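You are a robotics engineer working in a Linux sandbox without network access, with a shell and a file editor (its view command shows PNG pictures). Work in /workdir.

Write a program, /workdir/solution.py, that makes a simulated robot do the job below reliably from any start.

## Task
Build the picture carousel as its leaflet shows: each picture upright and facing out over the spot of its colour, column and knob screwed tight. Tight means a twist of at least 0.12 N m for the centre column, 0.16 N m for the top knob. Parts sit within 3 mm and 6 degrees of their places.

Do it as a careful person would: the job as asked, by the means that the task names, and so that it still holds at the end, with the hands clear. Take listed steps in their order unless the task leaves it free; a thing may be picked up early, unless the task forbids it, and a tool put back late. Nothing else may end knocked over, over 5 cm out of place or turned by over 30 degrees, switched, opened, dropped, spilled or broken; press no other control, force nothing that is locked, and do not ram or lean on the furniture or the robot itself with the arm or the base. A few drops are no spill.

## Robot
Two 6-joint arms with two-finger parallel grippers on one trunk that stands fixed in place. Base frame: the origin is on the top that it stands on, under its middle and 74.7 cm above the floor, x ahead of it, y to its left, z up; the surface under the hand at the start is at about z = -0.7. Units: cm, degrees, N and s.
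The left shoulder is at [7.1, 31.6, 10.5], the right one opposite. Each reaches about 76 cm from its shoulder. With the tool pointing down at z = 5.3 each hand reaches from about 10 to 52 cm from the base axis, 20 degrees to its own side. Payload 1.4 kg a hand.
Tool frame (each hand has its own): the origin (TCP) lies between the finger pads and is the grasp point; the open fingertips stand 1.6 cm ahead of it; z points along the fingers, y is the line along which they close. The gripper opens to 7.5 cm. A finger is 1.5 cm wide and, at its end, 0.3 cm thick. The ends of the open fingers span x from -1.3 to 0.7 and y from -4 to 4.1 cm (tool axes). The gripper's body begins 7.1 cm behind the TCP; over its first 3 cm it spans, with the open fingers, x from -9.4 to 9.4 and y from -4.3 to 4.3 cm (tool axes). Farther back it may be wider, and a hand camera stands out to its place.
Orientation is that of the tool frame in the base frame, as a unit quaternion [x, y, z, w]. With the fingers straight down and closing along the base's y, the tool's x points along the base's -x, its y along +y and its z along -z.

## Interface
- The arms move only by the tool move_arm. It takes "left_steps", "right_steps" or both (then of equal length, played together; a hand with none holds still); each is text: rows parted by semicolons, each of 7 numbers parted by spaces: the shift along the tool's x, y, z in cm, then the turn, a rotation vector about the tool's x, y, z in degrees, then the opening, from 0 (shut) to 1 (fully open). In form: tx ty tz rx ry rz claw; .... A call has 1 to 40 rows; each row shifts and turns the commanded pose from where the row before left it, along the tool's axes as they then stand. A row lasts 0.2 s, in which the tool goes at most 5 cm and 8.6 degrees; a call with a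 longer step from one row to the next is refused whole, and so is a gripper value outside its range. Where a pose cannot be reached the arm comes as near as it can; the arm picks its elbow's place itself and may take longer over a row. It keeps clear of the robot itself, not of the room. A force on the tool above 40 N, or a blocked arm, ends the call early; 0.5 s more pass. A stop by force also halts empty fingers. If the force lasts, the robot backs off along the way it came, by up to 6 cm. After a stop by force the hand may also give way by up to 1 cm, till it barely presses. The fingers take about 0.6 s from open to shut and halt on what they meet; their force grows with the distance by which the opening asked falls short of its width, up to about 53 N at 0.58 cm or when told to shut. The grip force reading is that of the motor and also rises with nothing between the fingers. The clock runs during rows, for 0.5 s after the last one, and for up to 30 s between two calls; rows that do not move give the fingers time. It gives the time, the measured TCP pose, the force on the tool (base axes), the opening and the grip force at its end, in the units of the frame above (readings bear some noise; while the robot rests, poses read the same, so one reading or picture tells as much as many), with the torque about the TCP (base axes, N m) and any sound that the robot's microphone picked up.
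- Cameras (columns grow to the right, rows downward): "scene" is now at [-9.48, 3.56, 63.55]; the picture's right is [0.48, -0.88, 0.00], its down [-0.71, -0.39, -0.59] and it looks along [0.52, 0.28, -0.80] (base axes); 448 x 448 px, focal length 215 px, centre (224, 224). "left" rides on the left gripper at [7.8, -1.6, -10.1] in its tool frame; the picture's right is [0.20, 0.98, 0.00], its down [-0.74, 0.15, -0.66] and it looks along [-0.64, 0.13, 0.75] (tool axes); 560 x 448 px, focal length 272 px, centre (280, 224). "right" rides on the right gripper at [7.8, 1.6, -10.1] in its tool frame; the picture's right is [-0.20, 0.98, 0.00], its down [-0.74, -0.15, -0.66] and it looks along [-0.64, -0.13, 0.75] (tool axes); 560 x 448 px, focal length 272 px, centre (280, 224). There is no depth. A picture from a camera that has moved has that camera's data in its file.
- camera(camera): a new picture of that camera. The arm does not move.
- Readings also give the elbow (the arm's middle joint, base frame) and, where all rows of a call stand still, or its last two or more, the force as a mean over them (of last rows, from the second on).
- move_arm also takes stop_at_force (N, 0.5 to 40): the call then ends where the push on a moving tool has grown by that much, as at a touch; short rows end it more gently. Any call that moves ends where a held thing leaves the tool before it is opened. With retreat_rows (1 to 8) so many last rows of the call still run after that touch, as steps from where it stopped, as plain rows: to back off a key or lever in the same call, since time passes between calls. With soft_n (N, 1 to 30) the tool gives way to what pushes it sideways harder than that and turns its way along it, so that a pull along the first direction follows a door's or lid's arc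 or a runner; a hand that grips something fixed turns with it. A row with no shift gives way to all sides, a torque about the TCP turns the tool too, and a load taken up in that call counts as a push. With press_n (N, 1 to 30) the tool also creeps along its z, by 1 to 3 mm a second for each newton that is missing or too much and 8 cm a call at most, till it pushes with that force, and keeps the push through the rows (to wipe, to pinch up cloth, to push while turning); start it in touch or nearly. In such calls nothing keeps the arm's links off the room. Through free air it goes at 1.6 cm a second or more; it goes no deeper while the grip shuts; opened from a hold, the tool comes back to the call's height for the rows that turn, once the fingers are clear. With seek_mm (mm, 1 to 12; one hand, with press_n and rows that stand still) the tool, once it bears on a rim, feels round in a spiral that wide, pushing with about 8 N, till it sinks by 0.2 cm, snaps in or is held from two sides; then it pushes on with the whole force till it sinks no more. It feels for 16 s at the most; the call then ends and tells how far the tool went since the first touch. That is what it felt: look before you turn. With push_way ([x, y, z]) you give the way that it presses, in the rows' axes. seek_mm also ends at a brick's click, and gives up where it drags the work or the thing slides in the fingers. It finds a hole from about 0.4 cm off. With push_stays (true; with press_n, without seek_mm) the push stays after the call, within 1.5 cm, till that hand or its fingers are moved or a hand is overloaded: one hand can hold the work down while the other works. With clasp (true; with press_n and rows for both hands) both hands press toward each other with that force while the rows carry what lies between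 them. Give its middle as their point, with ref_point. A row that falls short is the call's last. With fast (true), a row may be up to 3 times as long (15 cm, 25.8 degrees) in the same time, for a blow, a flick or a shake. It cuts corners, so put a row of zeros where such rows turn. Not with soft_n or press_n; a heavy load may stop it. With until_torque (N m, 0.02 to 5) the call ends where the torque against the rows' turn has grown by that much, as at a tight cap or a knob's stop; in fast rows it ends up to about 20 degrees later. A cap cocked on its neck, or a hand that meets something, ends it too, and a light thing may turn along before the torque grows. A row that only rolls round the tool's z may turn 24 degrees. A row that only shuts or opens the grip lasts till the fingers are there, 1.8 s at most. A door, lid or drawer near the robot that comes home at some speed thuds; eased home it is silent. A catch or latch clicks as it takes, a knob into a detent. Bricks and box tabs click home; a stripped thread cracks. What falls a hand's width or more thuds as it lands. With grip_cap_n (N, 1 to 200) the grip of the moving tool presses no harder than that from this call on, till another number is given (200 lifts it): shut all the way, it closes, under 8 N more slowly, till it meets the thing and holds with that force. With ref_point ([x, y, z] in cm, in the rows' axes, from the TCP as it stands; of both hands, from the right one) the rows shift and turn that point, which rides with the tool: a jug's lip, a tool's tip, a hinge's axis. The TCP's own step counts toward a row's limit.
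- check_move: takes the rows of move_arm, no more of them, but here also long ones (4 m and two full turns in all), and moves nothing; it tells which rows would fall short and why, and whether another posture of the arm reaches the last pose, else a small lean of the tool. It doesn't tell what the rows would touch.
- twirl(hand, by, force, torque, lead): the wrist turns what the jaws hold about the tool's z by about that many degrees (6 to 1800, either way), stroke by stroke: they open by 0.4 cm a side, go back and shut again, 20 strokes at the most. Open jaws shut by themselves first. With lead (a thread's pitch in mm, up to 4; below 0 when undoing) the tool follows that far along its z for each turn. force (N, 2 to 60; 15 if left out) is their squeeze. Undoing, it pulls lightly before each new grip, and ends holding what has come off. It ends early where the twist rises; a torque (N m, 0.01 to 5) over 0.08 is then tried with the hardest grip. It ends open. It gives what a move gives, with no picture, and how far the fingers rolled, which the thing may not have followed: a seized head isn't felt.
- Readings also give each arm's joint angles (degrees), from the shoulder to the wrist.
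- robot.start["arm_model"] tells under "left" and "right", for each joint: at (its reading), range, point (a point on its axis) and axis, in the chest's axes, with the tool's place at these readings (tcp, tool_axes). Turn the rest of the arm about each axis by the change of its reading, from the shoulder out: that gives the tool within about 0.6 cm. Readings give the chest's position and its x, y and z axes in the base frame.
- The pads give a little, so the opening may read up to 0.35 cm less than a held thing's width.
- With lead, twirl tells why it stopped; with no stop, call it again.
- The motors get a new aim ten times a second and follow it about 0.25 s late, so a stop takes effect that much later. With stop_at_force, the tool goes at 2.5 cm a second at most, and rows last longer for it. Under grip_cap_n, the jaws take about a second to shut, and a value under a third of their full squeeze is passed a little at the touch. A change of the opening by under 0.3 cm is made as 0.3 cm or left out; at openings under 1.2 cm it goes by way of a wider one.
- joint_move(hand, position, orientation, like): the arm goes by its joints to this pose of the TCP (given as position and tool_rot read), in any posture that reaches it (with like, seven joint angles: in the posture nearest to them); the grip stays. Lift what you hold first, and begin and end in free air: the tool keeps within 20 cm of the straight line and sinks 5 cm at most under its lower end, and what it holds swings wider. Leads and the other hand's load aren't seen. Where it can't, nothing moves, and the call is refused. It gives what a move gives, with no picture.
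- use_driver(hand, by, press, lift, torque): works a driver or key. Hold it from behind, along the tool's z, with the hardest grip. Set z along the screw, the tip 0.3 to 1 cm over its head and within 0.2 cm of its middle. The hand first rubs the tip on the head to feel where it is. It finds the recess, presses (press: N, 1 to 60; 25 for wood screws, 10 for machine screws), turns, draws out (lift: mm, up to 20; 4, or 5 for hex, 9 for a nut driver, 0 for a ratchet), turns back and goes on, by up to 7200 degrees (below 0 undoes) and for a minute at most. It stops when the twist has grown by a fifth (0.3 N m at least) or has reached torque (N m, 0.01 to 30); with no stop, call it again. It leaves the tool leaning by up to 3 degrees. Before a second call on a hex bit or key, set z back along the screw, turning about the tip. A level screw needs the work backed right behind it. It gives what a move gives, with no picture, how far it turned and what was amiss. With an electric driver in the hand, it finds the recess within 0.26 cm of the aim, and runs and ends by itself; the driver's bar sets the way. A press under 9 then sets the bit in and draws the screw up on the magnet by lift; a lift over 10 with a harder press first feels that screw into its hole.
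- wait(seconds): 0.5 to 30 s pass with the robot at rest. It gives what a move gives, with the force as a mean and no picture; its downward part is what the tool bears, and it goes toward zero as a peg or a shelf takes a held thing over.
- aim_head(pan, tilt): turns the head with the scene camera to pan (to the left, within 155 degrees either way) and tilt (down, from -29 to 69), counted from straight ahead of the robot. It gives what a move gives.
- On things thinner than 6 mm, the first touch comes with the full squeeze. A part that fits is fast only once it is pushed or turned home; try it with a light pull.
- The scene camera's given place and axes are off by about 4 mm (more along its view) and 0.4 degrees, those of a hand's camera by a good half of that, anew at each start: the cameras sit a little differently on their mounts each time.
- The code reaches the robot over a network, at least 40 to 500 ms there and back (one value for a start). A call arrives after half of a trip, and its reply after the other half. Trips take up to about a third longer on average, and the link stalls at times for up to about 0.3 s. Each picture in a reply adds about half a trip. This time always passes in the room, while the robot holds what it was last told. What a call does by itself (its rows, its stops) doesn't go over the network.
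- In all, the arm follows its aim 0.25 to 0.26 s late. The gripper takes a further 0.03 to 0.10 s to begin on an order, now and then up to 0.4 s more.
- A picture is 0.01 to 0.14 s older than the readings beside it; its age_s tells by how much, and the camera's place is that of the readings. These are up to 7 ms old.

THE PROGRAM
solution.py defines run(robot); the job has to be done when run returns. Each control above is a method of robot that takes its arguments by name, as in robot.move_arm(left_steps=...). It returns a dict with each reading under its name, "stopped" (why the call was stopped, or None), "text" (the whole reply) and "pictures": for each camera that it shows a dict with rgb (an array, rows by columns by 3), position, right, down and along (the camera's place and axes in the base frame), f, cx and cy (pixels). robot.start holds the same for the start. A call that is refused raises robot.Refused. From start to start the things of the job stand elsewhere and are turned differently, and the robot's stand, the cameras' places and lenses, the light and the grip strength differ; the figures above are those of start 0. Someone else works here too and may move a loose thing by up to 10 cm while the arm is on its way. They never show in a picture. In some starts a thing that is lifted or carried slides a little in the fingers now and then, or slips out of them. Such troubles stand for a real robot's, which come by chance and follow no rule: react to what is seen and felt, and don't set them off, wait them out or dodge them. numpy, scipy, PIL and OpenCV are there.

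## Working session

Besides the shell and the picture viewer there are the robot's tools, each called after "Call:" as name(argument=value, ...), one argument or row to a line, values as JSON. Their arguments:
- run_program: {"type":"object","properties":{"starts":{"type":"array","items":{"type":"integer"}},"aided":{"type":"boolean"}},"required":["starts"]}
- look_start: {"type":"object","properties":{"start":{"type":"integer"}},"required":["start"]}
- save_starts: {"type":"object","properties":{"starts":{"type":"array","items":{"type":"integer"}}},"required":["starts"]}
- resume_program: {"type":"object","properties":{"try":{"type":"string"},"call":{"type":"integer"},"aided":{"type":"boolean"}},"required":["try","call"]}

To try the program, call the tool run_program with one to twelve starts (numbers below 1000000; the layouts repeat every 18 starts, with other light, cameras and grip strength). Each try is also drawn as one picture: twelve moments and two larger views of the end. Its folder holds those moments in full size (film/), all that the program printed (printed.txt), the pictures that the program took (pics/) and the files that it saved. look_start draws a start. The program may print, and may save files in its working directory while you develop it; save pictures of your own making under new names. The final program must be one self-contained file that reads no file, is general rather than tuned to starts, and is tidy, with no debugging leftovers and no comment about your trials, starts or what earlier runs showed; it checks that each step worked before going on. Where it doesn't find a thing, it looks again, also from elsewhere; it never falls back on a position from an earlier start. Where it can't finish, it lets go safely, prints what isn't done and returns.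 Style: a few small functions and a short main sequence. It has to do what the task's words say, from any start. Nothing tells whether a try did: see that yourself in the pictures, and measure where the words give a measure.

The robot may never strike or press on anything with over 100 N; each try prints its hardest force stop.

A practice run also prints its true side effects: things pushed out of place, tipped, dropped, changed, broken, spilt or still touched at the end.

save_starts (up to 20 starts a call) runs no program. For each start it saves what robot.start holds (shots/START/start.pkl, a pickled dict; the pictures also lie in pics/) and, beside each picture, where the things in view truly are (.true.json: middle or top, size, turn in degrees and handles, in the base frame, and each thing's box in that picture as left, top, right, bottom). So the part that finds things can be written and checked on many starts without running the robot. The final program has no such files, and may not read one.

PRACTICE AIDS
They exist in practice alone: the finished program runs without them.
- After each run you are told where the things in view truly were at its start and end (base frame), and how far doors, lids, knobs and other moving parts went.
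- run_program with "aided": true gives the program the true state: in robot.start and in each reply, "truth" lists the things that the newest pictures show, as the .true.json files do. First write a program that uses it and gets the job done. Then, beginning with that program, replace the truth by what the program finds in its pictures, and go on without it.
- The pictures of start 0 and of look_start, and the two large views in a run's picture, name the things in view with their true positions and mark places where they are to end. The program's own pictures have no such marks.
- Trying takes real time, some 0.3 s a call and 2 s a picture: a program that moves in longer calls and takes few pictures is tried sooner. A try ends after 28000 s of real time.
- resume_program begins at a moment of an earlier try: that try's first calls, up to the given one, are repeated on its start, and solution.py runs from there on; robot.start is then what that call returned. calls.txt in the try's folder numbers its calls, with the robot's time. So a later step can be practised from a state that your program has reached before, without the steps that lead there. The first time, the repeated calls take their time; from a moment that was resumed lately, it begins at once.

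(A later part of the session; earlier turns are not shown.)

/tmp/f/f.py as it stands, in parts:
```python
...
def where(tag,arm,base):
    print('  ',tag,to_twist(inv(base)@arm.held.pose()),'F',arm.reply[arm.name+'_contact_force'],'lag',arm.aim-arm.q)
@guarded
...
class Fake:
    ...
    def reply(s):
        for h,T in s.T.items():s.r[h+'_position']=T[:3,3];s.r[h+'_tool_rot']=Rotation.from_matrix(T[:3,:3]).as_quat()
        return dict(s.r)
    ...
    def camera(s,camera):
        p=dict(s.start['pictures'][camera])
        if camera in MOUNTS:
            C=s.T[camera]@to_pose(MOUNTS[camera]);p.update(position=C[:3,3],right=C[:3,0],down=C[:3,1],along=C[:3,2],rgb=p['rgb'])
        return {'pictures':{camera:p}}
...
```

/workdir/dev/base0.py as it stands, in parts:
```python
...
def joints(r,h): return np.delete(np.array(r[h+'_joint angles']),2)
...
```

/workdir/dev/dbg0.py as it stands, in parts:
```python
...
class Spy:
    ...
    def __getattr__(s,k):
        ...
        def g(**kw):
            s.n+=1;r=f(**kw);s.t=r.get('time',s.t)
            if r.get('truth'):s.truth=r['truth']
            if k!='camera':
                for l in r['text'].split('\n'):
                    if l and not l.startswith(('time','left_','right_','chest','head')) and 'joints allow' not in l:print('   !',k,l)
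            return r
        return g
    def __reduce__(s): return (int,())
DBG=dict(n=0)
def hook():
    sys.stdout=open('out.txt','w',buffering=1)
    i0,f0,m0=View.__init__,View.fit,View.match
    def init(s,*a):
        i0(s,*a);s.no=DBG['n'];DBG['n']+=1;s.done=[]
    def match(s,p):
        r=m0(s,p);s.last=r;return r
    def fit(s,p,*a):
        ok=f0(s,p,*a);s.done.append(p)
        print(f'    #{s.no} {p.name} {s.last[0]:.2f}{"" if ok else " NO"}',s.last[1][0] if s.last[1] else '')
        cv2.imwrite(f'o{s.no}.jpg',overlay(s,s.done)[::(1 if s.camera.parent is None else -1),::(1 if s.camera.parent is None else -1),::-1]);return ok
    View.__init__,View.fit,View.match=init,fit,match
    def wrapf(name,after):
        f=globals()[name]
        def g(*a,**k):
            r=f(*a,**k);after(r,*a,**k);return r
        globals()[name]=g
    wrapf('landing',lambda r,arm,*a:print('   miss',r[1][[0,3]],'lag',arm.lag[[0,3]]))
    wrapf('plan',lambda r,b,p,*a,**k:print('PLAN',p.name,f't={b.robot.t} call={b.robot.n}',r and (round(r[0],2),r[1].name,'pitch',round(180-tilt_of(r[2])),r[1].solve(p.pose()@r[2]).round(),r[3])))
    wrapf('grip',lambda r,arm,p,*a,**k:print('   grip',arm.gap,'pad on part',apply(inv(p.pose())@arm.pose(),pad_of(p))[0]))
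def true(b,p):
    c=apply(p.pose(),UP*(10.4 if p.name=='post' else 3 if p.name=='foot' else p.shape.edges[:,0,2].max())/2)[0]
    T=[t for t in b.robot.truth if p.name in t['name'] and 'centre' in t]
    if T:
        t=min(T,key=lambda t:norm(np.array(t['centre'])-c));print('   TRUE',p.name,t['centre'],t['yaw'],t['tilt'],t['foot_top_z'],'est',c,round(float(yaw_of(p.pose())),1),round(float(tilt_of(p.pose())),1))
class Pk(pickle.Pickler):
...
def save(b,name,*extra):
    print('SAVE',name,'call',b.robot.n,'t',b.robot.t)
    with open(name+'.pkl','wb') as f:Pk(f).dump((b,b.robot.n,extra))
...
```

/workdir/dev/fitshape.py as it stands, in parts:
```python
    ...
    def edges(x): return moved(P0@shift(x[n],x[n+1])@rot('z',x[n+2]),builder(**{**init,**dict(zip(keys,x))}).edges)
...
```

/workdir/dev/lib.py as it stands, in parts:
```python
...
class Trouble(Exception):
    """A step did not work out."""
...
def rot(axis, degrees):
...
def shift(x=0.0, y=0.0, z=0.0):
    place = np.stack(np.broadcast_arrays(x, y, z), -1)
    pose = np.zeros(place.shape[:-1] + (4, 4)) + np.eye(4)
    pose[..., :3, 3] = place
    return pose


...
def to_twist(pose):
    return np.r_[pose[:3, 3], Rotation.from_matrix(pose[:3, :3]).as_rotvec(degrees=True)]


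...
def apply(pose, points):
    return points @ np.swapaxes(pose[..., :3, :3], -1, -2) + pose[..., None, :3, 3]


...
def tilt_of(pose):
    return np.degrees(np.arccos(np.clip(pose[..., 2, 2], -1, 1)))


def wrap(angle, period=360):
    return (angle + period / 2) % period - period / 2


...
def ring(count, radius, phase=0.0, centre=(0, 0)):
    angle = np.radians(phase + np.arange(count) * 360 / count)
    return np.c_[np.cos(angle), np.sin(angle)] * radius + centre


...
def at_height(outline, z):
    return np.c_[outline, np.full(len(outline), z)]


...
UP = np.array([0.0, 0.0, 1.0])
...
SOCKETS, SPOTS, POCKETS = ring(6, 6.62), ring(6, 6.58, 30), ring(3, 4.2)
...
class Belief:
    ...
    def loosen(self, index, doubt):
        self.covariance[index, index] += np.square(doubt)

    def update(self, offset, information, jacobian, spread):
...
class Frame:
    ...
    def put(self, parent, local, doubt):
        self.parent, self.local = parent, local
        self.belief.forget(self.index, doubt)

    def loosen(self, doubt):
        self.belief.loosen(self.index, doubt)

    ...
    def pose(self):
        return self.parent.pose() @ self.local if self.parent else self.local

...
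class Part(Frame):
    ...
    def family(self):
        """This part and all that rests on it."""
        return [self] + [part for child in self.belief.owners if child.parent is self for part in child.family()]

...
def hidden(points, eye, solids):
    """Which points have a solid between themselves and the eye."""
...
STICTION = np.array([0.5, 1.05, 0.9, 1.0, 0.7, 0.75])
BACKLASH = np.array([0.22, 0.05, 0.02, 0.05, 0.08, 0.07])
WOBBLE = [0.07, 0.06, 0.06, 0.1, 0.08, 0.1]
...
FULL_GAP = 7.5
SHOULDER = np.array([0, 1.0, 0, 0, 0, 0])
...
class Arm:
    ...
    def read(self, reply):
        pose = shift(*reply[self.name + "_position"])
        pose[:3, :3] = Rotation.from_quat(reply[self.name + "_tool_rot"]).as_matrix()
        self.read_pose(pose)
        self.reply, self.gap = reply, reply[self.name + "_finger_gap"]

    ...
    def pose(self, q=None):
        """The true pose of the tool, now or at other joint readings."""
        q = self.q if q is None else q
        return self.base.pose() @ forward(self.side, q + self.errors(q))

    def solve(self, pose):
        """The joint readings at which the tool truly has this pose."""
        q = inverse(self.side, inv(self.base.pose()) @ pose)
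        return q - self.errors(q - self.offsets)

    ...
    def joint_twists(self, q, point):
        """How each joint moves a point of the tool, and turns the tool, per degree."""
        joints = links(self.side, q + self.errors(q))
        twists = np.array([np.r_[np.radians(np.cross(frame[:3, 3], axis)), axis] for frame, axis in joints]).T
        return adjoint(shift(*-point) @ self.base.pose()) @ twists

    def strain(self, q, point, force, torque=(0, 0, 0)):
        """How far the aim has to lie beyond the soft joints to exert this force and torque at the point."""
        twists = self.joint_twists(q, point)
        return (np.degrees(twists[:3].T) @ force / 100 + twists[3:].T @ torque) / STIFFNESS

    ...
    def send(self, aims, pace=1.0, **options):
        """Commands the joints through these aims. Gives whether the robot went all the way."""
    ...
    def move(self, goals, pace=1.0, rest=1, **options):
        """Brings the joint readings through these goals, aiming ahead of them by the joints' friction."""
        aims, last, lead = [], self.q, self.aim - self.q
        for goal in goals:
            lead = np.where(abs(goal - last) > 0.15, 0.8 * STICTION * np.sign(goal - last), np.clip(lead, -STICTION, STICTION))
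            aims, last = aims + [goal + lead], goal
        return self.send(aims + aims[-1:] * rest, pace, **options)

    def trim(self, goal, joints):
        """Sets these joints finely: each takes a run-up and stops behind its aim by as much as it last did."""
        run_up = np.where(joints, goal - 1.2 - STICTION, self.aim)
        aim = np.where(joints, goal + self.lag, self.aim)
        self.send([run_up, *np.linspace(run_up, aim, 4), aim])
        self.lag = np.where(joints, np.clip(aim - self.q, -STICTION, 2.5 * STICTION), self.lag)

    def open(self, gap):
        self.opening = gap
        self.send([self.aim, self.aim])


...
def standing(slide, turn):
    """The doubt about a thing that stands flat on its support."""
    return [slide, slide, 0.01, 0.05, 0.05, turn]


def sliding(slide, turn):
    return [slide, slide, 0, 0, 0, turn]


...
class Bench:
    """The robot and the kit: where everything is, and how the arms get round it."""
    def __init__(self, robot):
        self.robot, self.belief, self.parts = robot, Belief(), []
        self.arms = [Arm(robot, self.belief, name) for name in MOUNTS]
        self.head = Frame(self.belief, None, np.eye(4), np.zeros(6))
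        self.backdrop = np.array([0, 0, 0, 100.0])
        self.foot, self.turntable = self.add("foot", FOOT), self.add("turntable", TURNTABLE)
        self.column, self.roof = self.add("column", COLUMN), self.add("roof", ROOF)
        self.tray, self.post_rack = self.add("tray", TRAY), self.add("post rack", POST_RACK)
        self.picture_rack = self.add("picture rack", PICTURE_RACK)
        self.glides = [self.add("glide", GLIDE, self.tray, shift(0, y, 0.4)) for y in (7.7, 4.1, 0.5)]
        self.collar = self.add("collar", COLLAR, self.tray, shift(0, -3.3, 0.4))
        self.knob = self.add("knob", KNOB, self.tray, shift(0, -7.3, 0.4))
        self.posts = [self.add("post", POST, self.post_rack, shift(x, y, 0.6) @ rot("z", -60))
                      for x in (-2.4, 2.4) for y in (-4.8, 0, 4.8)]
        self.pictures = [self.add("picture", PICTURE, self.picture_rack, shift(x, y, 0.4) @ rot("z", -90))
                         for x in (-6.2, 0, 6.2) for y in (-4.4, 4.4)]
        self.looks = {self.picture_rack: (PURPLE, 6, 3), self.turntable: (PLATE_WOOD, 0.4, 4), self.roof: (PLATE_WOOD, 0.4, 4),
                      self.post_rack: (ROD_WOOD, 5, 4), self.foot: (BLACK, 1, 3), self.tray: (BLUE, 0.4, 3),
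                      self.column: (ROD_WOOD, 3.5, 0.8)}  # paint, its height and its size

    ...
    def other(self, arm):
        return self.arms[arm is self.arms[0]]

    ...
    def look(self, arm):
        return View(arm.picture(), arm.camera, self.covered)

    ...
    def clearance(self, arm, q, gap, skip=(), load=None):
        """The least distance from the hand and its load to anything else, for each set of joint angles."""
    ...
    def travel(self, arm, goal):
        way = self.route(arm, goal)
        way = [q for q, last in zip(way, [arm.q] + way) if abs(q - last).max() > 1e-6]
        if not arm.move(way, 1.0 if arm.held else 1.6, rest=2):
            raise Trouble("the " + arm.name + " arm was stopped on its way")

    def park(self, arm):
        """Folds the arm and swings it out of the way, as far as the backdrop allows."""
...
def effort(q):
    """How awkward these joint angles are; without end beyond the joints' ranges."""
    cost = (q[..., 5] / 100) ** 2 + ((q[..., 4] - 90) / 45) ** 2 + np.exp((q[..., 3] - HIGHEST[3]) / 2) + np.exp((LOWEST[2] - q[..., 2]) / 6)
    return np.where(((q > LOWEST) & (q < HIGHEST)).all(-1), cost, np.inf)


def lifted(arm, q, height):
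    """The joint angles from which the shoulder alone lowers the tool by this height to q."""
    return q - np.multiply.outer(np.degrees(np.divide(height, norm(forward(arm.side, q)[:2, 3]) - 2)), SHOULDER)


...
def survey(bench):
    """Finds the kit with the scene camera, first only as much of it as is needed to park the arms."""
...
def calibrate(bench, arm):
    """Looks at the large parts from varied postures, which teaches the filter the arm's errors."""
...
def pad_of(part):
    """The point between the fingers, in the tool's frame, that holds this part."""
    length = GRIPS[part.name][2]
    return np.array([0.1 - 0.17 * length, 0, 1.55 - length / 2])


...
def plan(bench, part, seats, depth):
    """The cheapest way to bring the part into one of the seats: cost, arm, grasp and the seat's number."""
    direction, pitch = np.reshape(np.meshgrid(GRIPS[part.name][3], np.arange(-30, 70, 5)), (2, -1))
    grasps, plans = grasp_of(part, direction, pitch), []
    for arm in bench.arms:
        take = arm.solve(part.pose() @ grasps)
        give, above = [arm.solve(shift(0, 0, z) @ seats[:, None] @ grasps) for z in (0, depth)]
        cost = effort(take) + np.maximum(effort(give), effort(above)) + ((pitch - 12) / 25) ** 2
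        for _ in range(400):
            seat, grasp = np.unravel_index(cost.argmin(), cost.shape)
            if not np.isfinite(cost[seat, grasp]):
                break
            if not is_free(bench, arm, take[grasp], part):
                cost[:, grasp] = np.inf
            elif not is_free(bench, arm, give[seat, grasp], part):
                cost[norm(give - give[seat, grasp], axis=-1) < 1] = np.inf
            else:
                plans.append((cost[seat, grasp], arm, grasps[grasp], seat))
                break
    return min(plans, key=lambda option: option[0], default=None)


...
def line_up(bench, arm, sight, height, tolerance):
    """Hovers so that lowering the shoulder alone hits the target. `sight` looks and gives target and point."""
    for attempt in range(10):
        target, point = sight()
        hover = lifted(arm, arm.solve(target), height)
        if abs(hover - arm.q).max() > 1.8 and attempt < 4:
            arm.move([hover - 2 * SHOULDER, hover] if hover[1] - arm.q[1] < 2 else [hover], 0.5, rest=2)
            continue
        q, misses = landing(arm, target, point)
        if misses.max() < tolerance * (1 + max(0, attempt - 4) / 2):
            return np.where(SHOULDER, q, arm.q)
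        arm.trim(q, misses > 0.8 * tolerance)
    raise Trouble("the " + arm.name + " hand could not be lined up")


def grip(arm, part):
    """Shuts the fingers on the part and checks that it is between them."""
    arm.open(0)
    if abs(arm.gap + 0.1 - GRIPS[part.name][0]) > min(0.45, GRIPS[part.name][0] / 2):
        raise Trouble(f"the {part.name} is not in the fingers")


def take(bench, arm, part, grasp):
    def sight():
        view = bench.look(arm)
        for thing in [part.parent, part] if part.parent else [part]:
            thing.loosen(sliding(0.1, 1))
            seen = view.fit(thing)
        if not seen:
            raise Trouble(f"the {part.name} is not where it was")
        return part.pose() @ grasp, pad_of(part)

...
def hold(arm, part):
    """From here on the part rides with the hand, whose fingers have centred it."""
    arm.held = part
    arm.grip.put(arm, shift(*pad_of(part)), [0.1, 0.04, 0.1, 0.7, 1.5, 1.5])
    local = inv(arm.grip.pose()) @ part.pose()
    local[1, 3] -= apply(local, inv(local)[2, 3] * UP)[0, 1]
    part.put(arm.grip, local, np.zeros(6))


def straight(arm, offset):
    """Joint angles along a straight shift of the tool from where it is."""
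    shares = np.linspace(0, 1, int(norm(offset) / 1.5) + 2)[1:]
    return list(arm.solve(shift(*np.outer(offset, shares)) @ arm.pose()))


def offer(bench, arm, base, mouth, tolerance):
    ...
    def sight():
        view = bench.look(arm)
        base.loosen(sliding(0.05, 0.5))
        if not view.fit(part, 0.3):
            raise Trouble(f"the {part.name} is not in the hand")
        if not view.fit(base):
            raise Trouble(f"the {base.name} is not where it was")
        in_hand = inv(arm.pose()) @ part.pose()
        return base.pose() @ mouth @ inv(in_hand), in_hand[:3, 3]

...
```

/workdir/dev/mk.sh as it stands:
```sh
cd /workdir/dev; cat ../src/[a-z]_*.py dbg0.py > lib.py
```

```bash
cd /workdir; cat > src/g_hand.py <<'E'
# ---------------------------------------------------------------- taking and placing

# For each part: its width in the fingers, the height of the fingertips on it, the length of finger that
# touches it, and the directions from which it can be taken.
GRIPS = {"glide": (1.4, 0.45, 0.65, range(0, 360, 15)), "turntable": (2.8, 1.75, 1.4, range(0, 360, 15)),
         "column": (2.2, 4.7, 2.0, range(0, 360, 45)), "post": (1.9, 7.3, 2.0, range(0, 360, 60)),
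         "picture": (0.3, 7.0, 1.6, (90, 270)), "roof": (3.0, 0.8, 1.0, range(0, 360, 15)),
         "collar": (2.2, 0.15, 0.7, range(0, 360, 15)), "knob": (2.6, 0.4, 1.4, range(0, 360, 15))}
SUBSETS = np.array([joints for joints in np.ndindex(2, 1, 2, 2, 2, 2)][1:], bool)


def pad_of(part):
    """The point between the fingers, in the tool's frame, that holds this part."""
    length = GRIPS[part.name][2]
    return np.array([0.1 - 0.17 * length, 0, 1.55 - length / 2])


def grasp_of(part, direction, pitch):
    """The pose of the tool on the part, with the fingers closing along this direction."""
    _, tips, length, _ = GRIPS[part.name]
    height = tips + length / 2 * np.cos(np.radians(pitch)) + 0.4 * abs(np.sin(np.radians(pitch)))
    return shift(0, 0, height) @ rot("z", direction - 90) @ rot("y", 180 - pitch) @ shift(*-pad_of(part))


def gap_for(part):
    return GRIPS[part.name][0] + 1.7


def overlap(part):
    """How far the fingers reach down over the part."""
    return part.shape.edges[:, 0, 2].max() - GRIPS[part.name][1]


def is_free(bench, arm, q, part):
    skip = part.family() + [bench.other(arm)]
    return bench.clearance(arm, lifted(arm, q, [0.5, 3, 6]), gap_for(part), skip).min() > 0.15


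def blindness(bench, arm, poses, point, part):
    """For each pose of the tool, how much of the surroundings of a point other parts hide from its camera."""
    eyes = (poses @ arm.camera.local)[..., :3, 3] + 1.5 * UP
    solids = np.concatenate([other.solids() for other in bench.parts if other is not part])
    hides = [hidden(eyes.reshape(-1, 3), spot, solids) for spot in point + at_height(ring(4, 1.0), 0.1)]
    return np.mean(hides, 0).reshape(eyes.shape[:-1])


def plan(bench, part, seats, depth):
    """The cheapest way to bring the part into one of the seats: cost, arm, grasp and the seat's number."""
    direction, pitch = np.reshape(np.meshgrid(GRIPS[part.name][3], np.arange(-30, 70, 5)), (2, -1))
    grasps, plans = grasp_of(part, direction, pitch), []
    starts, ends = part.pose() @ grasps, seats[:, None] @ grasps
    for arm in bench.arms:
        take, give, above = arm.solve(starts), arm.solve(ends), arm.solve(shift(0, 0, depth) @ ends)
        cost = effort(take) + np.maximum(effort(give), effort(above)) + ((pitch - 8) / 25) ** 2
        cost += 4 * blindness(bench, arm, starts, apply(part.pose(), GRIPS[part.name][1] * UP)[0], part)
        cost += 3 * blindness(bench, arm, shift(0, 0, depth) @ ends, seats[0, :3, 3] + depth * UP, part)
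        for _ in range(400):
            seat, grasp = np.unravel_index(cost.argmin(), cost.shape)
            if not np.isfinite(cost[seat, grasp]):
                break
            if not is_free(bench, arm, take[grasp], part):
                cost[:, grasp] = np.inf
            elif not is_free(bench, arm, give[seat, grasp], part):
                cost[norm(give - give[seat, grasp], axis=-1) < 1] = np.inf
            else:
                plans.append((cost[seat, grasp], arm, grasps[grasp], seat))
                break
    return min(plans, key=lambda option: option[0], default=None)


def landing(arm, target, point, tolerance):
    """Where the shoulder alone would set a point of the tool down, compared with its place at the target.

    Gives the joint angles there, the miss in units of the tolerance, and the best changes of the other joints.
    """
    q, wanted = arm.q.copy(), apply(target, point)[0]
    for _ in range(4):
        place = apply(arm.pose(q), point)[0]
        ways = arm.joint_twists(q, place)
        q[1] += (wanted[2] - place[2]) / ways[2, 1]
    miss = np.r_[wanted - place, to_twist(target @ inv(arm.pose(q)))[3:]] / tolerance
    ways = (ways - np.outer(ways[:, 1], ways[2] / ways[2, 1])) / np.c_[tolerance]
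    steps = np.linalg.pinv(ways * SUBSETS[:, None]) @ miss * SUBSETS
    risk = ((miss - steps @ ways.T) ** 2).sum(1) + 0.15 * SUBSETS @ (norm(ways, axis=0) * SCATTER) ** 2
    risk += 10 * (((miss - steps @ ways.T) ** 2).sum(1) > 0.7)
    return q, norm(miss), steps[risk.argmin()]


def line_up(arm, sight, height, tolerance):
    """Hovers so that lowering the shoulder alone hits the target. `sight` looks and gives target and point."""
    for attempt in range(6):
        target, point = sight()
        for trims in range(5):
            q, miss, steps = landing(arm, target, point, tolerance)
            above = apply(arm.pose(arm.q + steps), point)[0, 2] - apply(target, point)[0, 2]
            high = abs(above - height - 0.2) > 0.6
            if miss < (0.8 if trims else 1 + 0.2 * attempt) and not high:
                break
            arm.trim(lifted(arm, arm.q + steps, (height - above) * high), (steps != 0) | (SHOULDER * high > 0))
        if trims == 0:
            return q
    raise Trouble("the " + arm.name + " hand could not be lined up")


def grip(arm, part):
    """Shuts the fingers on the part and checks that it is between them."""
    arm.open(0)
    if abs(arm.gap + 0.1 - GRIPS[part.name][0]) > min(0.45, GRIPS[part.name][0] / 2):
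        raise Trouble(f"the {part.name} is not in the fingers")


def track(view, part):
    """Fits a part that may have been nudged."""
    for slide, turn, least in ((0.05, 0.5, 0.42), (1.5, 8, 0.45)):
        part.loosen(sliding(slide, turn))
        if view.fit(part, least):
            return True
    return False


def take(bench, arm, part, grasp):
    def sight():
        view = bench.look(arm)
        if part.parent:
            track(view, part.parent)
        if not track(view, part):
            raise Trouble(f"the {part.name} is not where it was")
        return part.pose() @ grasp, pad_of(part)

    bench.park(bench.other(arm))
    arm.opening = FULL_GAP * 0.75
    bench.travel(arm, lifted(arm, arm.solve(part.pose() @ grasp), overlap(part) + 3))
    q = line_up(arm, sight, overlap(part) + 1.2, [0.15, 0.15, 1, 2.5, 2.5, 2.5 if len(GRIPS[part.name][3]) < 9 else 10])
    arm.open(gap_for(part))
    for _ in range(5):
        arm.trim(q, SHOULDER > 0)
        if abs(arm.pose()[2, 3] - arm.pose(q)[2, 3]) < 0.2 * GRIPS[part.name][2]:
            break
    grip(arm, part)
    hold(arm, part)


def hold(arm, part):
    """From here on the part rides with the hand, whose fingers have centred it."""
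    arm.held = part
    arm.grip.put(arm, shift(*pad_of(part)), [0.06, 0.04, 0.06, 0.7, 2, 1.5])
    local = inv(arm.grip.pose()) @ part.pose()
    local[1, 3] -= apply(local, inv(local)[2, 3] * UP)[0, 1]
    part.put(arm.grip, local, np.zeros(6))


def straight(arm, offset):
    """Joint angles along a straight shift of the tool from where it is."""
    shares = np.linspace(0, 1, int(norm(offset) / 1.5) + 2)[1:]
    return list(arm.solve(shift(*np.outer(offset, shares)) @ arm.pose()))


def offer(bench, arm, base, mouth, tolerance):
    """Lines the held part's underside up over this pose on the base. Gives the joint angles at the touch."""
    part = arm.held

    def sight():
        view = bench.look(arm)
        if not view.fit(part, 0.3):
            raise Trouble(f"the {part.name} is not in the hand")
        if not track(view, base):
            raise Trouble(f"the {base.name} is not where it was")
        in_hand = inv(arm.pose()) @ part.pose()
        return base.pose() @ mouth @ inv(in_hand), in_hand[:3, 3]

    return line_up(arm, sight, 1.0, tolerance)


def height_over(part, pose):
    return (inv(pose) @ part.pose())[2, 3]


def shake(arm, rounds, size=1.3):
    """Rocks the wrist out of its friction, so that what it holds can settle."""
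    signs = np.array([[0, 0, 0, 1, 1, 1], [0, 0, 0, 1, -1, -1], [0, 0, 0, -1, -1, 1], [0, 0, 0, -1, 1, -1]] * rounds)
    middle = np.r_[arm.aim[:3], arm.q[3:]]
    arm.send([middle + size * STICTION * sign for sign in signs] + [middle] * 2)


def dip(arm, q, depth, force):
    """Lowers the shoulder alone to this depth under q, and far enough to push there with this force."""
    push = arm.strain(q, arm.pose(q)[:3, 3], -force * UP)
    aim = np.where(SHOULDER, lifted(arm, q, -depth) + arm.lag + push, arm.aim)
    arm.send([aim, aim], 0.1)


def press(arm, force, rounds=2):
    """Pushes straight down with this force, while all joints are rocked out of their friction."""
    middle = arm.q + arm.strain(arm.q, arm.pose()[:3, 3], -force * UP)
    signs = np.array([[1, 1, -1, 1, 1, 1], [-1, 1, -1, 1, -1, -1], [-1, -1, 1, -1, -1, 1], [1, -1, 1, -1, 1, -1]] * rounds)
    arm.send([(arm.aim + middle) / 2, middle] + [middle + STICTION * sign for sign in signs] + [middle] * 2)


def let_go(bench, arm, base, seat, doubt):
    part, arm.held = arm.held, None
    arm.send([arm.q] * 2)
    arm.open(gap_for(part))
    part.put(base, seat, doubt)
    arm.move(straight(arm, (overlap(part) + 2) * UP), 0.4)


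E
python3 - <<'E'
s=open('src/e_arm.py').read()
s=s.replace('''BACKLASH =''','''SCATTER = np.array([0.15, 0.25, 0.28, 0.28, 0.13, 0.13])
BACKLASH =''')
s=s.replace('''        run_up = np.where(joints, goal - 1.2 - STICTION, self.aim)
        aim = np.where(joints, goal + self.lag, self.aim)
        self.send([run_up, *np.linspace(run_up, aim, 4), aim])
        self.lag = np.where(joints, np.clip(aim - self.q, -STICTION, 2.5 * STICTION), self.lag)''','''        run_up = np.where(joints, np.minimum(goal - 1.0 - STICTION, self.aim), self.aim)
        aim = np.where(joints, goal + self.lag, self.aim)
        self.send([run_up, *np.linspace(run_up, aim, 4), aim], 0.25)
        self.lag += 0.5 * joints * (np.clip(aim - self.q, -STICTION, 2.5 * STICTION) - self.lag)''')
open('src/e_arm.py','w').write(s)
s=open('dev/dbg0.py').read()
s=s.replace("            if r.get('truth'):s.truth=r['truth']\n","""            if r.get('truth'):s.truth=r['truth'];s.watch()
""")
s=s.replace("    def __reduce__","""    def watch(s):
        for t in s.truth:
            if 'centre' in t and not any(k in t['name'] for k in ('glide','post')):
                o=DBG.get(t['name']);n=np.r_[t['centre'],t['yaw'],t['tilt']]
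                if o is None or norm((o-n)[:3])>.25 or abs(wrap(o-n)[3:]).max()>2.5:
                    if o is not None and DBG.get('held','?') not in t['name']:print('   MOVED',t['name'],o,'->',n)
                    DBG[t['name']]=n
    def __reduce__""")
s=s.replace("wrapf('landing',lambda r,arm,*a:print('   miss',r[1][[0,3]],'lag',arm.lag[[0,3]]))","wrapf('landing',lambda r,arm,*a:print(f' [miss {r[1]:.1f} J{\"\".join(str(j+1) for j in np.flatnonzero(r[2]))}]',end=''))\n    wrapf('hold',lambda r,arm,p:DBG.update(held=p.name))\n    wrapf('let_go',lambda *a,**k:DBG.update(held='?'))")
s=s.replace("""print(f'    #{s.no} {p.name} {s.last[0]:.2f}{"" if ok else " NO"}',s.last[1][0] if s.last[1] else '')""","""tw=s.last[1][0] if s.last[1] else np.zeros(6)
        print(f'\\n  #{s.no}' if len(s.done)==1 else ',',f'{p.name} {s.last[0]:.2f}{"" if ok else " NO"}',tw.round(1) if ok and (norm(tw[:3])>.25 or norm(tw[3:])>1.5) else '',end='')""")
open('dev/dbg0.py','w').write(s)
E
cat > dev/e9.py <<'E'
def bring(b,p,base,seats,depth,tol,lift=2):
    _,arm,grasp,i=plan(b,p,base.pose()@seats,depth)
    take(b,arm,p,grasp);arm.move(straight(arm,lift*UP),.4)
    mouth=shift(0,0,depth)@seats[i]
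    b.travel(arm,lifted(arm,arm.solve(base.pose()@mouth@inv(p.pose())@arm.pose()),3))
    q=offer(b,arm,base,mouth,tol);true(b,p);true(b,base);S=base.pose()@seats[i];where('hover',arm,S)
    dip(arm,q,min(depth,.8),2);where('dip',arm,S)
    shake(arm,2);where('shake',arm,S)
    h=height_over(p,S)
    if depth>.8 and h<depth-.4:arm.move(straight(arm,-max(h,.01)*UP),.2);where('down',arm,S)
    press(arm,8);where('press',arm,S)
    v=b.look(arm);track(v,base);true(b,p);true(b,base)
    return arm,seats[i]
@guarded
def run(robot):
    b=Bench(Spy(robot));survey(b)
    for a in b.arms: calibrate(b,a);print(a.offsets,to_twist(a.base.local))
    save(b,'cal')
    spin=rot('z',np.arange(0,360,15))
    for k,(g,c) in enumerate(zip(b.glides,POCKETS)):
        arm,seat=bring(b,g,b.foot,shift(*c,1.15)@spin,.45,[.08,.08,1,3,3,20])
        let_go(b,arm,b.foot,seat,standing(.05,0));v=b.look(arm);track(v,b.foot);v.fit(g);true(b,g)
    save(b,'glides')
    arm,seat=bring(b,b.turntable,b.foot,shift(0,0,2.25)@spin,.8,[.12,.12,1,1.5,1.5,20])
    save(b,'tt',arm,seat)
E
sh dev/mk.sh; cd /tmp/f; (cat /workdir/dev/{lib,e9,fake}.py; echo "run(Fake(10))") > f.py; time python3 f.py; sed -n '/SAVE cal/,$p' out.txt | tail -n 30; cd /workdir; cat dev/lib.py dev/e9.py > solution.py
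```

```text
SAVE cal call 38 t 62.4000000000003
PLAN glide t=62.4000000000003 call=38 (np.float64(0.14), 'right', 'pitch', 10, array([ 22.,  36.,  79.,  56.,  84., -34.]), np.int64(22))

  #16 tray 0.90 , glide 0.90  [miss 0.0 J6] [miss 0.0 J6]
  #17 tray 0.90 , glide 0.90  [miss 0.0 J6]   grip 0.0 pad on part [-0.   -0.    0.84]

  #18 glide 0.90 , foot 0.90  [miss 0.1 J6] [miss 0.1 J6]
  #19 glide 0.90 , foot 0.90  [miss 0.1 J6]Traceback (most recent call last):
  File "/tmp/f/f.py", line 1078, in run
    try:f(robot)
        ~^^^^^^^
  File "/tmp/f/f.py", line 1101, in run
    arm,seat=bring(b,g,b.foot,shift(*c,1.15)@spin,.45,[.08,.08,1,3,3,20])
             ~~~~~^^^^^^^^^^^^^^^^^^^^^^^^^^^^^^^^^^^^^^^^^^^^^^^^^^^^^^^
  File "/tmp/f/f.py", line 1086, in bring
    q=offer(b,arm,base,mouth,tol);true(b,p);true(b,base);S=base.pose()@seats[i];where('hover',arm,S)
                                                                                ^^^^^
NameError: name 'where' is not defined

real	0m7.928s
user	0m9.803s
sys	0m0.524s
```

```bash
cd /workdir; cat >> dev/dbg0.py <<'E'
def where(tag,arm,base):
    print('  ',tag,to_twist(inv(base)@arm.held.pose()),'F',arm.reply[arm.name+'_contact_force'],'lag',(arm.aim-arm.q).round(1))
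E
python3 - <<'E'
s=open('dev/dbg0.py').read()
s=s.replace("print('   TRUE',","print('\\n   TRUE',").replace("round(float(tilt_of(p.pose())),1))","round(float(tilt_of(p.pose())),1),end='')").replace("print('  ',tag,to_twist","print('\\n  ',tag,to_twist").replace("(arm.aim-arm.q).round(1))","(arm.aim-arm.q).round(1),end='')")
s=s.replace("print('PLAN'","print('\\nPLAN'").replace("r[1].solve(p.pose()@r[2]).round(),r[3])))","r[1].solve(p.pose()@r[2]).round().tolist(),int(r[3])),end=''))").replace("round(r[0],2)","round(float(r[0]),2)").replace("print('SAVE'","print('\\nSAVE'").replace("pad_of(p))[0]))","pad_of(p))[0],end=''))").replace("print('   !',k,l)","print('\\n   !',k,l,end='')")
open('dev/dbg0.py','w').write(s)
E
cat > dev/go.sh <<'E'
# usage: go.sh e9 [fake start]
cd /workdir; sh dev/mk.sh; cat dev/lib.py dev/$1.py > solution.py
if [ -n "$2" ]; then cd /tmp/f; (cat /workdir/solution.py /workdir/dev/fake.py; echo "run(Fake($2))") > f.py; python3 f.py; tail -n ${3:-6} out.txt; fi
E
sh dev/go.sh e9 10
```

```text
   hover [ 0.12 -0.14  1.78 -1.15 -1.11 -0.02] F [-0.1, -0.1, -0.8] lag [ 0.  0. -0.  0.  0.  0.]
   dip [-0.16  0.19 -0.29  1.31  1.26  0.03] F [-0.1, -0.1, -0.8] lag [ 0.  0. -0.  0.  0.  0.]
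   shake [-0.16  0.19 -0.29  1.31  1.26  0.03] F [-0.1, -0.1, -0.8] lag [ 0.  0. -0.  0.  0.  0.]
   press [-0.77  0.84 -1.99  3.37  3.21  0.04] F [-0.1, -0.1, -0.8] lag [ 0.  0. -0.  0.  0.  0.]
  #38 foot 0.90 
SAVE tt call 115 t 170.3999999999991
```

Call:
run_program(
  starts=[10,1],
  aided=true,
)

```text
start 10: the program ran to its end; ended at 257 s after 132 calls; force stops 0; side effects: pc table is still touched; picture: runs/016_start10/film.png
truly, at the start (base frame, cm): carousel foot middle [19.8, -3.1, 0.8], turned -66.0 degrees; nylon glide middle [45.4, -14.7, 0.3], turned 86.0 degrees; nylon glide middle [45.1, -18.3, 0.3], turned 86.0 degrees; nylon glide middle [44.9, -21.9, 0.3], turned 86.0 degrees; turntable middle [29.0, 19.2, 1.6], turned 13.0 degrees; grooved post middle [44.7, 22.1, 5.1], turned -60.0 degrees; grooved post middle [44.6, 17.3, 5.1], turned -60.0 degrees; grooved post middle [44.6, 12.5, 5.1], turned -60.0 degrees; grooved post middle [49.5, 22.0, 5.1], turned -60.0 degrees; grooved post middle [49.4, 17.2, 5.1], turned -60.0 degrees; grooved post middle [49.4, 12.4, 5.1], turned -60.0 degrees; small red picture middle [31.2, -27.0, 4.0], turned -90.0 degrees; small yellow picture middle [25.1, -18.2, 4.0], turned -90.0 degrees; small green picture middle [37.5, -18.3, 4.0], turned -90.0 degrees; small blue picture middle [25.0, -27.0, 4.0], turned -90.0 degrees; small orange picture middle [37.4, -27.1, 4.0], turned -90.0 degrees
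truly, at the end (base frame, cm): carousel foot middle [19.8, -3.1, 0.8], turned -66.0 degrees; turntable middle [19.4, -3.4, 7.1], turned -22.0 degrees; small red picture middle [31.2, -27.0, 4.0], turned -90.0 degrees; small yellow picture middle [25.1, -18.2, 4.0], turned -90.0 degrees; small green picture middle [37.5, -18.3, 4.0], turned -90.0 degrees; small blue picture middle [25.0, -27.0, 4.0], turned -90.0 degrees; small orange picture middle [37.4, -27.1, 4.0], turned -90.0 degrees; small purple picture middle [31.3, -18.2, 4.0], turned -90.0 degrees; carousel roof middle [31.8, 40.7, 0.2], turned 107.0 degrees; brass collar middle [44.6, -25.7, 0.2], turned 86.0 degrees; centre column middle [53.6, 27.1, 4.5], turned -109.0 degrees; top knob middle [44.3, -30.0, 0.7], turned -94.0 degrees; fittings tray middle [44.8, -22.5, -0.1], turned -94.0 degrees; red wedge middle [29.6, -39.1, 0.8], turned 0.0 degrees; red wedge middle [40.6, -39.2, 0.8], turned 0.0 degrees; carousel leaflet middle [63.8, -2.9, 12.6], turned -90.0 degrees

start 1: the program ran to its end; ended at 222 s after 110 calls; force stops 0; side effects: none; picture: runs/016_start1/film.png
truly, at the start (base frame, cm): carousel foot middle [35.1, 10.1, 1.1], turned -65.0 degrees; nylon glide middle [44.6, -7.9, 0.6], turned 85.0 degrees; nylon glide middle [44.3, -11.5, 0.6], turned 85.0 degrees; turntable middle [30.6, 32.6, 1.9], turned -10.0 degrees; grooved post middle [47.9, 31.2, 5.4], turned -66.0 degrees; grooved post middle [47.3, 26.5, 5.4], turned -66.0 degrees; grooved post middle [46.8, 21.7, 5.4], turned -66.0 degrees; grooved post middle [52.6, 30.7, 5.4], turned -66.0 degrees; grooved post middle [52.1, 25.9, 5.4], turned -66.0 degrees; grooved post middle [51.6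, 21.2, 5.4], turned -66.0 degrees; small red picture middle [29.3, -16.2, 4.4], turned -96.0 degrees; small yellow picture middle [24.2, -6.7, 4.4], turned -96.0 degrees; small green picture middle [36.5, -8.1, 4.4], turned -96.0 degrees; small blue picture middle [23.2, -15.5, 4.4], turned -96.0 degrees; small orange picture middle [35.5, -16.9, 4.4], turned -96.0 degrees; small purple picture middle [30.3, -7.4, 4.4], turned -96.0 degrees
truly, at the end (base frame, cm): carousel foot middle [35.1, 10.1, 1.1], turned -65.0 degrees; nylon glide middle [39.0, 11.8, 1.4], turned 95.0 degrees; nylon glide middle [45.3, -5.7, 0.6], turned 73.0 degrees; nylon glide middle [32.0, 13.0, 2.2], turned 109.0 degrees; turntable middle [30.6, 32.6, 1.9], turned -10.0 degrees; grooved post middle [47.9, 31.2, 5.4], turned -66.0 degrees; grooved post middle [47.3, 26.5, 5.4], turned -66.0 degrees; grooved post middle [46.8, 21.7, 5.4], turned -66.0 degrees; grooved post middle [52.6, 30.7, 5.4], turned -66.0 degrees; grooved post middle [52.1, 25.9, 5.4], turned -66.0 degrees; grooved post middle [51.6, 21.2, 5.4], turned -66.0 degrees; small red picture middle [29.3, -16.2, 4.4], turned -96.0 degrees; small yellow picture middle [24.2, -6.7, 4.4], turned -96.0 degrees; small green picture middle [36.5, -8.1, 4.4], turned -96.0 degrees; small blue picture middle [23.2, -15.5, 4.4], turned -96.0 degrees; small orange picture middle [35.5, -16.9, 4.4], turned -96.0 degrees
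```

```bash
cd /workdir; for d in $(ls runs | tail -2); do echo; echo == $d; sed -n '/SAVE cal/,$p' runs/$d/out.txt; done
```

```text
== 016_start1
SAVE cal call 38 t 77.4

PLAN glide t=77.4 call=38 (0.22, 'left', 'pitch', 15, [41.0, 60.0, 38.0, 68.0, 89.0, 5.0], 23)
  #16 tray 0.47 [ 0.2  0.2 -0.1 -0.1  0.1  0.1], glide 0.67  [miss 8.7 J135] [miss 2.6 J36] [miss 2.3 J36] [miss 1.0 J36] [miss 0.4 J36]
  #17 tray 0.49 , glide 0.63  [miss 0.8 J56]   grip 1.25 pad on part [-0.11  0.14  1.07]
  #18 glide 0.56 , foot 0.75  [miss 7.2 J36] [miss 0.9 J56] [miss 0.5 J6]
  #19 glide 0.73 , foot 0.71  [miss 0.8 J6]
   TRUE glide [39.1, 11.7, 3.0] 94.0 4 [2.4, 3.6] est [38.83 12.18  2.99] 4.1 0.7
   TRUE foot [35.1, 10.1, 1.1] -65.0 0 [-0.3, 2.6] est [34.87 10.51  1.53] 25.3 0.0
   hover [ 0.14 -0.14  1.25  0.72  0.06 -6.22] F [-0.6, -0.7, 1.0] lag [-0.2  1.2  0.5 -0.5  0.7  1. ]
   dip [-0.01 -0.05  0.04  1.77  1.55 -6.14] F [-3.2, 0.9, 4.5] lag [-0.2  1.7  0.6 -0.4  0.7  0.9]
   shake [ 0.01 -0.06  0.04  1.66  1.52 -6.06] F [-1.1, -0.4, 4.5] lag [-0.2  1.8  0.6  0.   0.1  0. ]
   press [-0.02 -0.05  0.01  1.45  1.68 -5.99] F [-0.9, -0.4, 8.1] lag [ 0.   2.1  1.4  0.9  0.2 -0. ]
  #20 foot 0.71 
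   TRUE glide [38.9, 11.8, 1.8] 95.0 2 [1.2, 2.4] est [38.68 12.28  1.76] 4.4 2.2
   TRUE foot [35.1, 10.1, 1.1] -65.0 0 [-0.3, 2.6] est [34.85 10.5   1.53] 25.5 0.0
  #21 foot 0.64 , glide 0.61 
   TRUE glide [39.0, 11.8, 1.4] 95.0 0 [0.9, 2.0] est [38.44 12.3   1.73] 10.3 0.0
PLAN glide t=123.4 call=63 (0.1, 'right', 'pitch', 15, [30.0, 35.0, 80.0, 48.0, 91.0, 8.0], 0)
  #22 tray 0.24 NO , tray 0.36 NO , glide 0.76 [-0.6 -2.3  0.   0.  -0.   2.7] [miss 15.1 J13456] [miss 0.4 J6]
  #23 tray 0.25 NO , tray 0.25 NO , glide 0.65  [miss 0.7 J1456]   grip 1.25 pad on part [-0.21  0.02  0.75]
  #24 glide 0.54 , foot 0.59 [-0.  -0.3 -0.2 -0.1  0.3 -0.3] [miss 9.2 J13] [miss 5.8 J356] [miss 5.5 J356] [miss 5.3 J36] [miss 1.1 J36]
  #25 glide 0.50 , foot 0.57  [miss 3.4 J35] [miss 2.1 J36] [miss 2.4 J36] [miss 2.0 J36] [miss 7.0 J36]
  #26 glide 0.36 , foot 0.57  [miss 1.2 J56]
   TRUE glide [32.1, 13.1, 3.5] 109.0 2 [3.0, 4.1] est [31.47 13.05  3.94] 22.7 2.2
   TRUE foot [35.1, 10.1, 1.1] -65.0 0 [-0.3, 2.6] est [34.76 10.31  1.53] 25.2 0.0
   hover [ 0.31  0.26  2.2   1.72 -1.41 -2.46] F [0.7, 0.3, 0.8] lag [0.3 1.2 0.  0.3 0.6 0.6]
   dip [ 0.07  0.18  0.77  0.76 -0.06 -2.51] F [-0.2, -1.3, 4.4] lag [ 0.2  2.9 -0.1  0.4  0.6  0.5]
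   shake [ 0.1   0.19  0.77  0.84 -0.05 -2.71] F [-1.1, -3.1, 4.8] lag [ 0.2  2.9 -0.   0.1  0.1 -0.1]
   press [ 0.06  0.22  0.75  0.87 -0.1  -2.6 ] F [-1.9, -1.7, 7.9] lag [0.1 2.8 1.2 1.1 0.1 0. ]
  #27 foot 0.57 [-0.1  0.1 -0.2 -0.   0.2  0.1]
   TRUE glide [32.0, 13.0, 2.2] 109.0 0 [1.6, 2.8] est [31.32 12.94  2.58] 22.6 0.9
   TRUE foot [35.1, 10.1, 1.1] -65.0 0 [-0.3, 2.6] est [34.69 10.32  1.53] 25.3 0.0
  #28 foot 0.54 , glide 0.54 
   TRUE glide [32.0, 13.0, 2.2] 109.0 0 [1.7, 2.8] est [31.22 12.84  1.73] 25.2 0.0
PLAN glide t=185.5 call=94 (0.01, 'right', 'pitch', 10, [24.0, 32.0, 85.0, 51.0, 89.0, -1.0], 0)
  #29 tray 0.21 NO , tray 0.54 [-0.1  3.9  0.2  0.3 -0.4 -2.4], glide 0.02 NO , glide 0.71 [-0.1  3.  -0.   0.  -0.   1.1] [miss 47.5 J13456] [miss 3.7 J1346] [miss 1.7 J36] [miss 0.7 J56]
  #30 tray 0.58 [ 0.1  0.4  0.2  0.2 -0.4  0.1], glide 0.67  [miss 2.0 J356] [miss 0.3 J6]
  #31 tray 0.62 , glide 0.69  [miss 0.3 J56]             ~~~~~^^^^^^^^^^^^^^^^^^^^^^^^^^^^^^^^^^^^^^^^^^^^^^^^^^^^^^^
  File "solution.py", line 1085, in bring
    take(b,arm,p,grasp);arm.move(straight(arm,lift*UP),.4)
    ~~~~^^^^^^^^^^^^^^^
  File "solution.py", line 934, in take
    grip(arm, part)
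    ~~~~^^^^^^^^^^^
  File "solution.py", line 1049, in g
    r=f(*a,**k);after(r,*a,**k);return r
  File "solution.py", line 904, in grip
    raise Trouble(f"the {part.name} is not in the fingers")
<run_path>.Trouble: the glide is not in the fingers


== 016_start10
SAVE cal call 38 t 88.9

PLAN glide t=88.9 call=38 (0.23, 'right', 'pitch', 5, [24.0, 40.0, 74.0, 63.0, 86.0, -45.0], 21)
  #16 tray 0.64 , glide 0.64  [miss 5.5 J16] [miss 2.1 J16] [miss 0.2 J6]
  #17 tray 0.67 , glide 0.69  [miss 0.4 J56]   grip 1.24 pad on part [-0.09  0.07  0.77]
  #18 glide 0.68 , foot 0.66 [-0.  -0.2  0.2 -0.   0.   0.4] [miss 3.4 J5] [miss 2.3 J46] [miss 1.7 J56] [miss 0.8 J6] [miss 1.2 J6]
  #19 glide 0.61 , foot 0.65  [miss 1.0 J6]
   TRUE glide [23.8, -1.1, 2.7] 76.0 2 [2.1, 3.3] est [23.81 -1.23  3.1 ] -14.0 3.8
   TRUE foot [19.8, -3.1, 0.8] -66.0 0 [-0.7, 2.3] est [19.86 -3.15  1.53] 24.6 0.0
   hover [ 0.07  0.24  1.36  3.62 -1.14  6.45] F [-0.3, -0.8, 0.4] lag [0.1 1.  0.3 0.7 0.3 0.8]
   dip [ 0.09 -0.15 -0.18  1.07 -0.29  6.07] F [-0.1, -0.5, 1.5] lag [0.2 1.2 0.3 0.8 0.5 0.7]
   shake [ 0.07 -0.15 -0.2   1.01 -0.35  6.01] F [0.1, -1.0, 1.6] lag [ 0.2  1.2  0.3  0.  -0.  -0. ]
   press [-0.05 -0.15 -0.23  0.95 -0.17  6.1 ] F [-0.2, 0.3, 9.6] lag [ 0.   1.7  1.2 -1.1  0.  -0. ]
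  #20 foot 0.62 
   TRUE glide [23.6, -1.4, 1.2] 76.0 0 [0.6, 1.7] est [23.59 -1.52  1.55] -14.3 1.1
   TRUE foot [19.8, -3.1, 0.8] -66.0 0 [-0.7, 2.3] est [19.84 -3.15  1.54] 24.4 0.0
  #21 foot 0.57 , glide 0.78 [-0.1 -0.2  0.  -0.   0.  -0.1]
   TRUE glide [23.6, -1.3, 1.1] 77.0 0 [0.5, 1.6] est [23.57 -1.57  1.73] -20.7 0.0
PLAN glide t=134.7 call=64 (0.27, 'right', 'pitch', 5, [19.0, 36.0, 79.0, 62.0, 85.0, -49.0], 22)
  #22 tray 0.67 , glide 0.69  [miss 5.7 J16] [miss 0.2 J6]
  #23 tray 0.58 , glide 0.67  [miss 0.7 J56]   grip 1.24 pad on part [-0.28  0.11  0.76]
  #24 glide 0.66 , foot 0.60  [miss 3.1 J36] [miss 0.5 J6]
  #25 glide 0.70 , foot 0.59  [miss 0.9 J6]
   TRUE glide [16.4, -0.4, 2.7] 83.0 2 [2.1, 3.2] est [16.4  -0.49  3.05] -3.9 0.5
   TRUE foot [19.8, -3.1, 0.8] -66.0 0 [-0.7, 2.3] est [19.79 -3.18  1.54] 24.2 0.0
   hover [-0.    0.22  1.31 -0.38 -0.34  1.96] F [-0.2, 0.1, 1.0] lag [ 0.1  1.1  0.4 -0.2  0.2  0.8]
   dip [-0.04 -0.05 -0.15 -2.8   0.15  1.78] F [1.0, 0.2, 5.9] lag [-0.   1.3  0.4  0.1  0.   0.6]
   shake [-0.07 -0.05 -0.15 -2.72  0.25  1.71] F [-0.6, 0.1, 4.7] lag [-0.   1.4  0.3  0.1  0.1  0. ]
   press [-0.01 -0.08 -0.16 -2.71  0.15  1.66] F [0.2, -0.1, 7.8] lag [ 0.1  1.7  1.1 -1.  -0.   0. ]
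  #26 foot 0.54 
   TRUE glide [16.4, -0.6, 1.2] 82.0 0 [0.7, 1.8] est [16.4  -0.76  1.62] -4.2 2.7
   TRUE foot [19.8, -3.1, 0.8] -66.0 0 [-0.7, 2.3] est [19.8  -3.17  1.54] 24.2 0.1
  #27 foot 0.56 , glide 0.89 
   TRUE glide [16.4, -0.6, 1.1] 73.0 0 [0.5, 1.6] est [16.31 -0.88  1.73] -5.3 0.1
PLAN glide t=166.2 call=84 (0.32, 'right', 'pitch', 5, [15.0, 34.0, 84.0, 60.0, 85.0, -54.0], 21)
  #28 tray 0.62 , glide 0.68  [miss 3.1 J156] [miss 0.9 J56] [miss 0.3 J6]
  #29 tray 0.59 , glide 0.69  [miss 0.6 J56]   grip 1.24 pad on part [-0.02  0.04  0.81]
  #30 glide 0.77 [ 0.   0.   0.  -1.6  0.4  0. ], foot 0.54  [miss 1.1 J46] [miss 1.3 J36] [miss 2.4 J46] [miss 0.8 J46]
  #31 glide 0.60 , foot 0.52  [miss 1.5 J46] [miss 1.4 J16] [miss 1.8 J56] [miss 0.8 J6] [miss 1.4 J5]
  #32 glide 0.81 , foot 0.54  [miss 1.3 J3456] [miss 1.4 J16] [miss 1.9 J46] [miss 1.6 J46] [miss 0.9 J46]
  #33 glide 0.74 , foot 0.48  [miss 1.2 J46]
   TRUE glide [19.6, -7.1, 2.6] 73.0 5 [2.0, 3.2] est [19.52 -7.16  3.02] -16.7 2.0
   TRUE foot [19.8, -3.1, 0.8] -66.0 0 [-0.7, 2.3] est [19.81 -3.14  1.54] 24.2 0.1
   hover [ 0.08  0.21  1.27  1.68 -1.08  4.09] F [0.9, -0.6, 0.6] lag [0.5 0.5 0.4 1.2 0.3 0.9]
   dip [-0.02 -0.12 -0.11 -1.08 -0.3   3.69] F [-0.1, -0.2, 4.2] lag [0.5 0.9 0.4 1.5 0.4 0.5]
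   shake [-0.03 -0.09 -0.11 -1.06 -0.26  3.73] F [0.0, -0.6, 3.8] lag [0.5 0.8 0.5 0.  0.1 0.1]
   press [ 0.03 -0.12 -0.16 -1.02 -0.34  3.6 ] F [-0.4, -0.3, 9.0] lag [ 0.2  1.4  1.1 -0.3 -0.1 -0. ]
  #34 foot 0.47 
   TRUE glide [19.4, -7.3, 1.2] 73.0 3 [0.7, 1.8] est [19.35 -7.35  1.65] -17.2 1.0
   TRUE foot [19.8, -3.1, 0.8] -66.0 0 [-0.7, 2.3] est [19.82 -3.12  1.54] 24.1 0.1
  #35 foot 0.53 , glide 0.89 
   TRUE glide [19.4, -7.2, 1.1] 72.0 0 [0.5, 1.6] est [19.34 -7.42  1.74] -21.5 0.1
SAVE glides call 120 t 232.3

PLAN turntable t=232.3 call=120 (0.01, 'left', 'pitch', 10, [24.0, 2.0, 124.0, 48.0, 88.0, -6.0], 21)
  #36 turntable 0.80  [miss 2.9 J145] [miss 1.1 J45] [miss 0.8 J46]
  #37 turntable 0.79  [miss 0.3 J6]   grip 2.7 pad on part [-0.27  0.15  2.53]
  #38 turntable 0.67 , foot 0.00 NO , foot 0.00 NO     arm,seat=bring(b,b.turntable,b.foot,shift(0,0,2.25)@spin,.8,[.12,.12,1,1.5,1.5,20])
             ~~~~~^^^^^^^^^^^^^^^^^^^^^^^^^^^^^^^^^^^^^^^^^^^^^^^^^^^^^^^^^^^^^^^^^^^^^
  File "solution.py", line 1088, in bring
    q=offer(b,arm,base,mouth,tol);true(b,p);true(b,base);S=base.pose()@seats[i];where('hover',arm,S)
  File "solution.py", line 966, in offer
    return line_up(arm, sight, 1.0, tolerance)
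  File "solution.py", line 887, in line_up
    target, point = sight()
                    ~~~~~^^
  File "solution.py", line 962, in sight
    raise Trouble(f"the {base.name} is not where it was")
<run_path>.Trouble: the foot is not where it was
```

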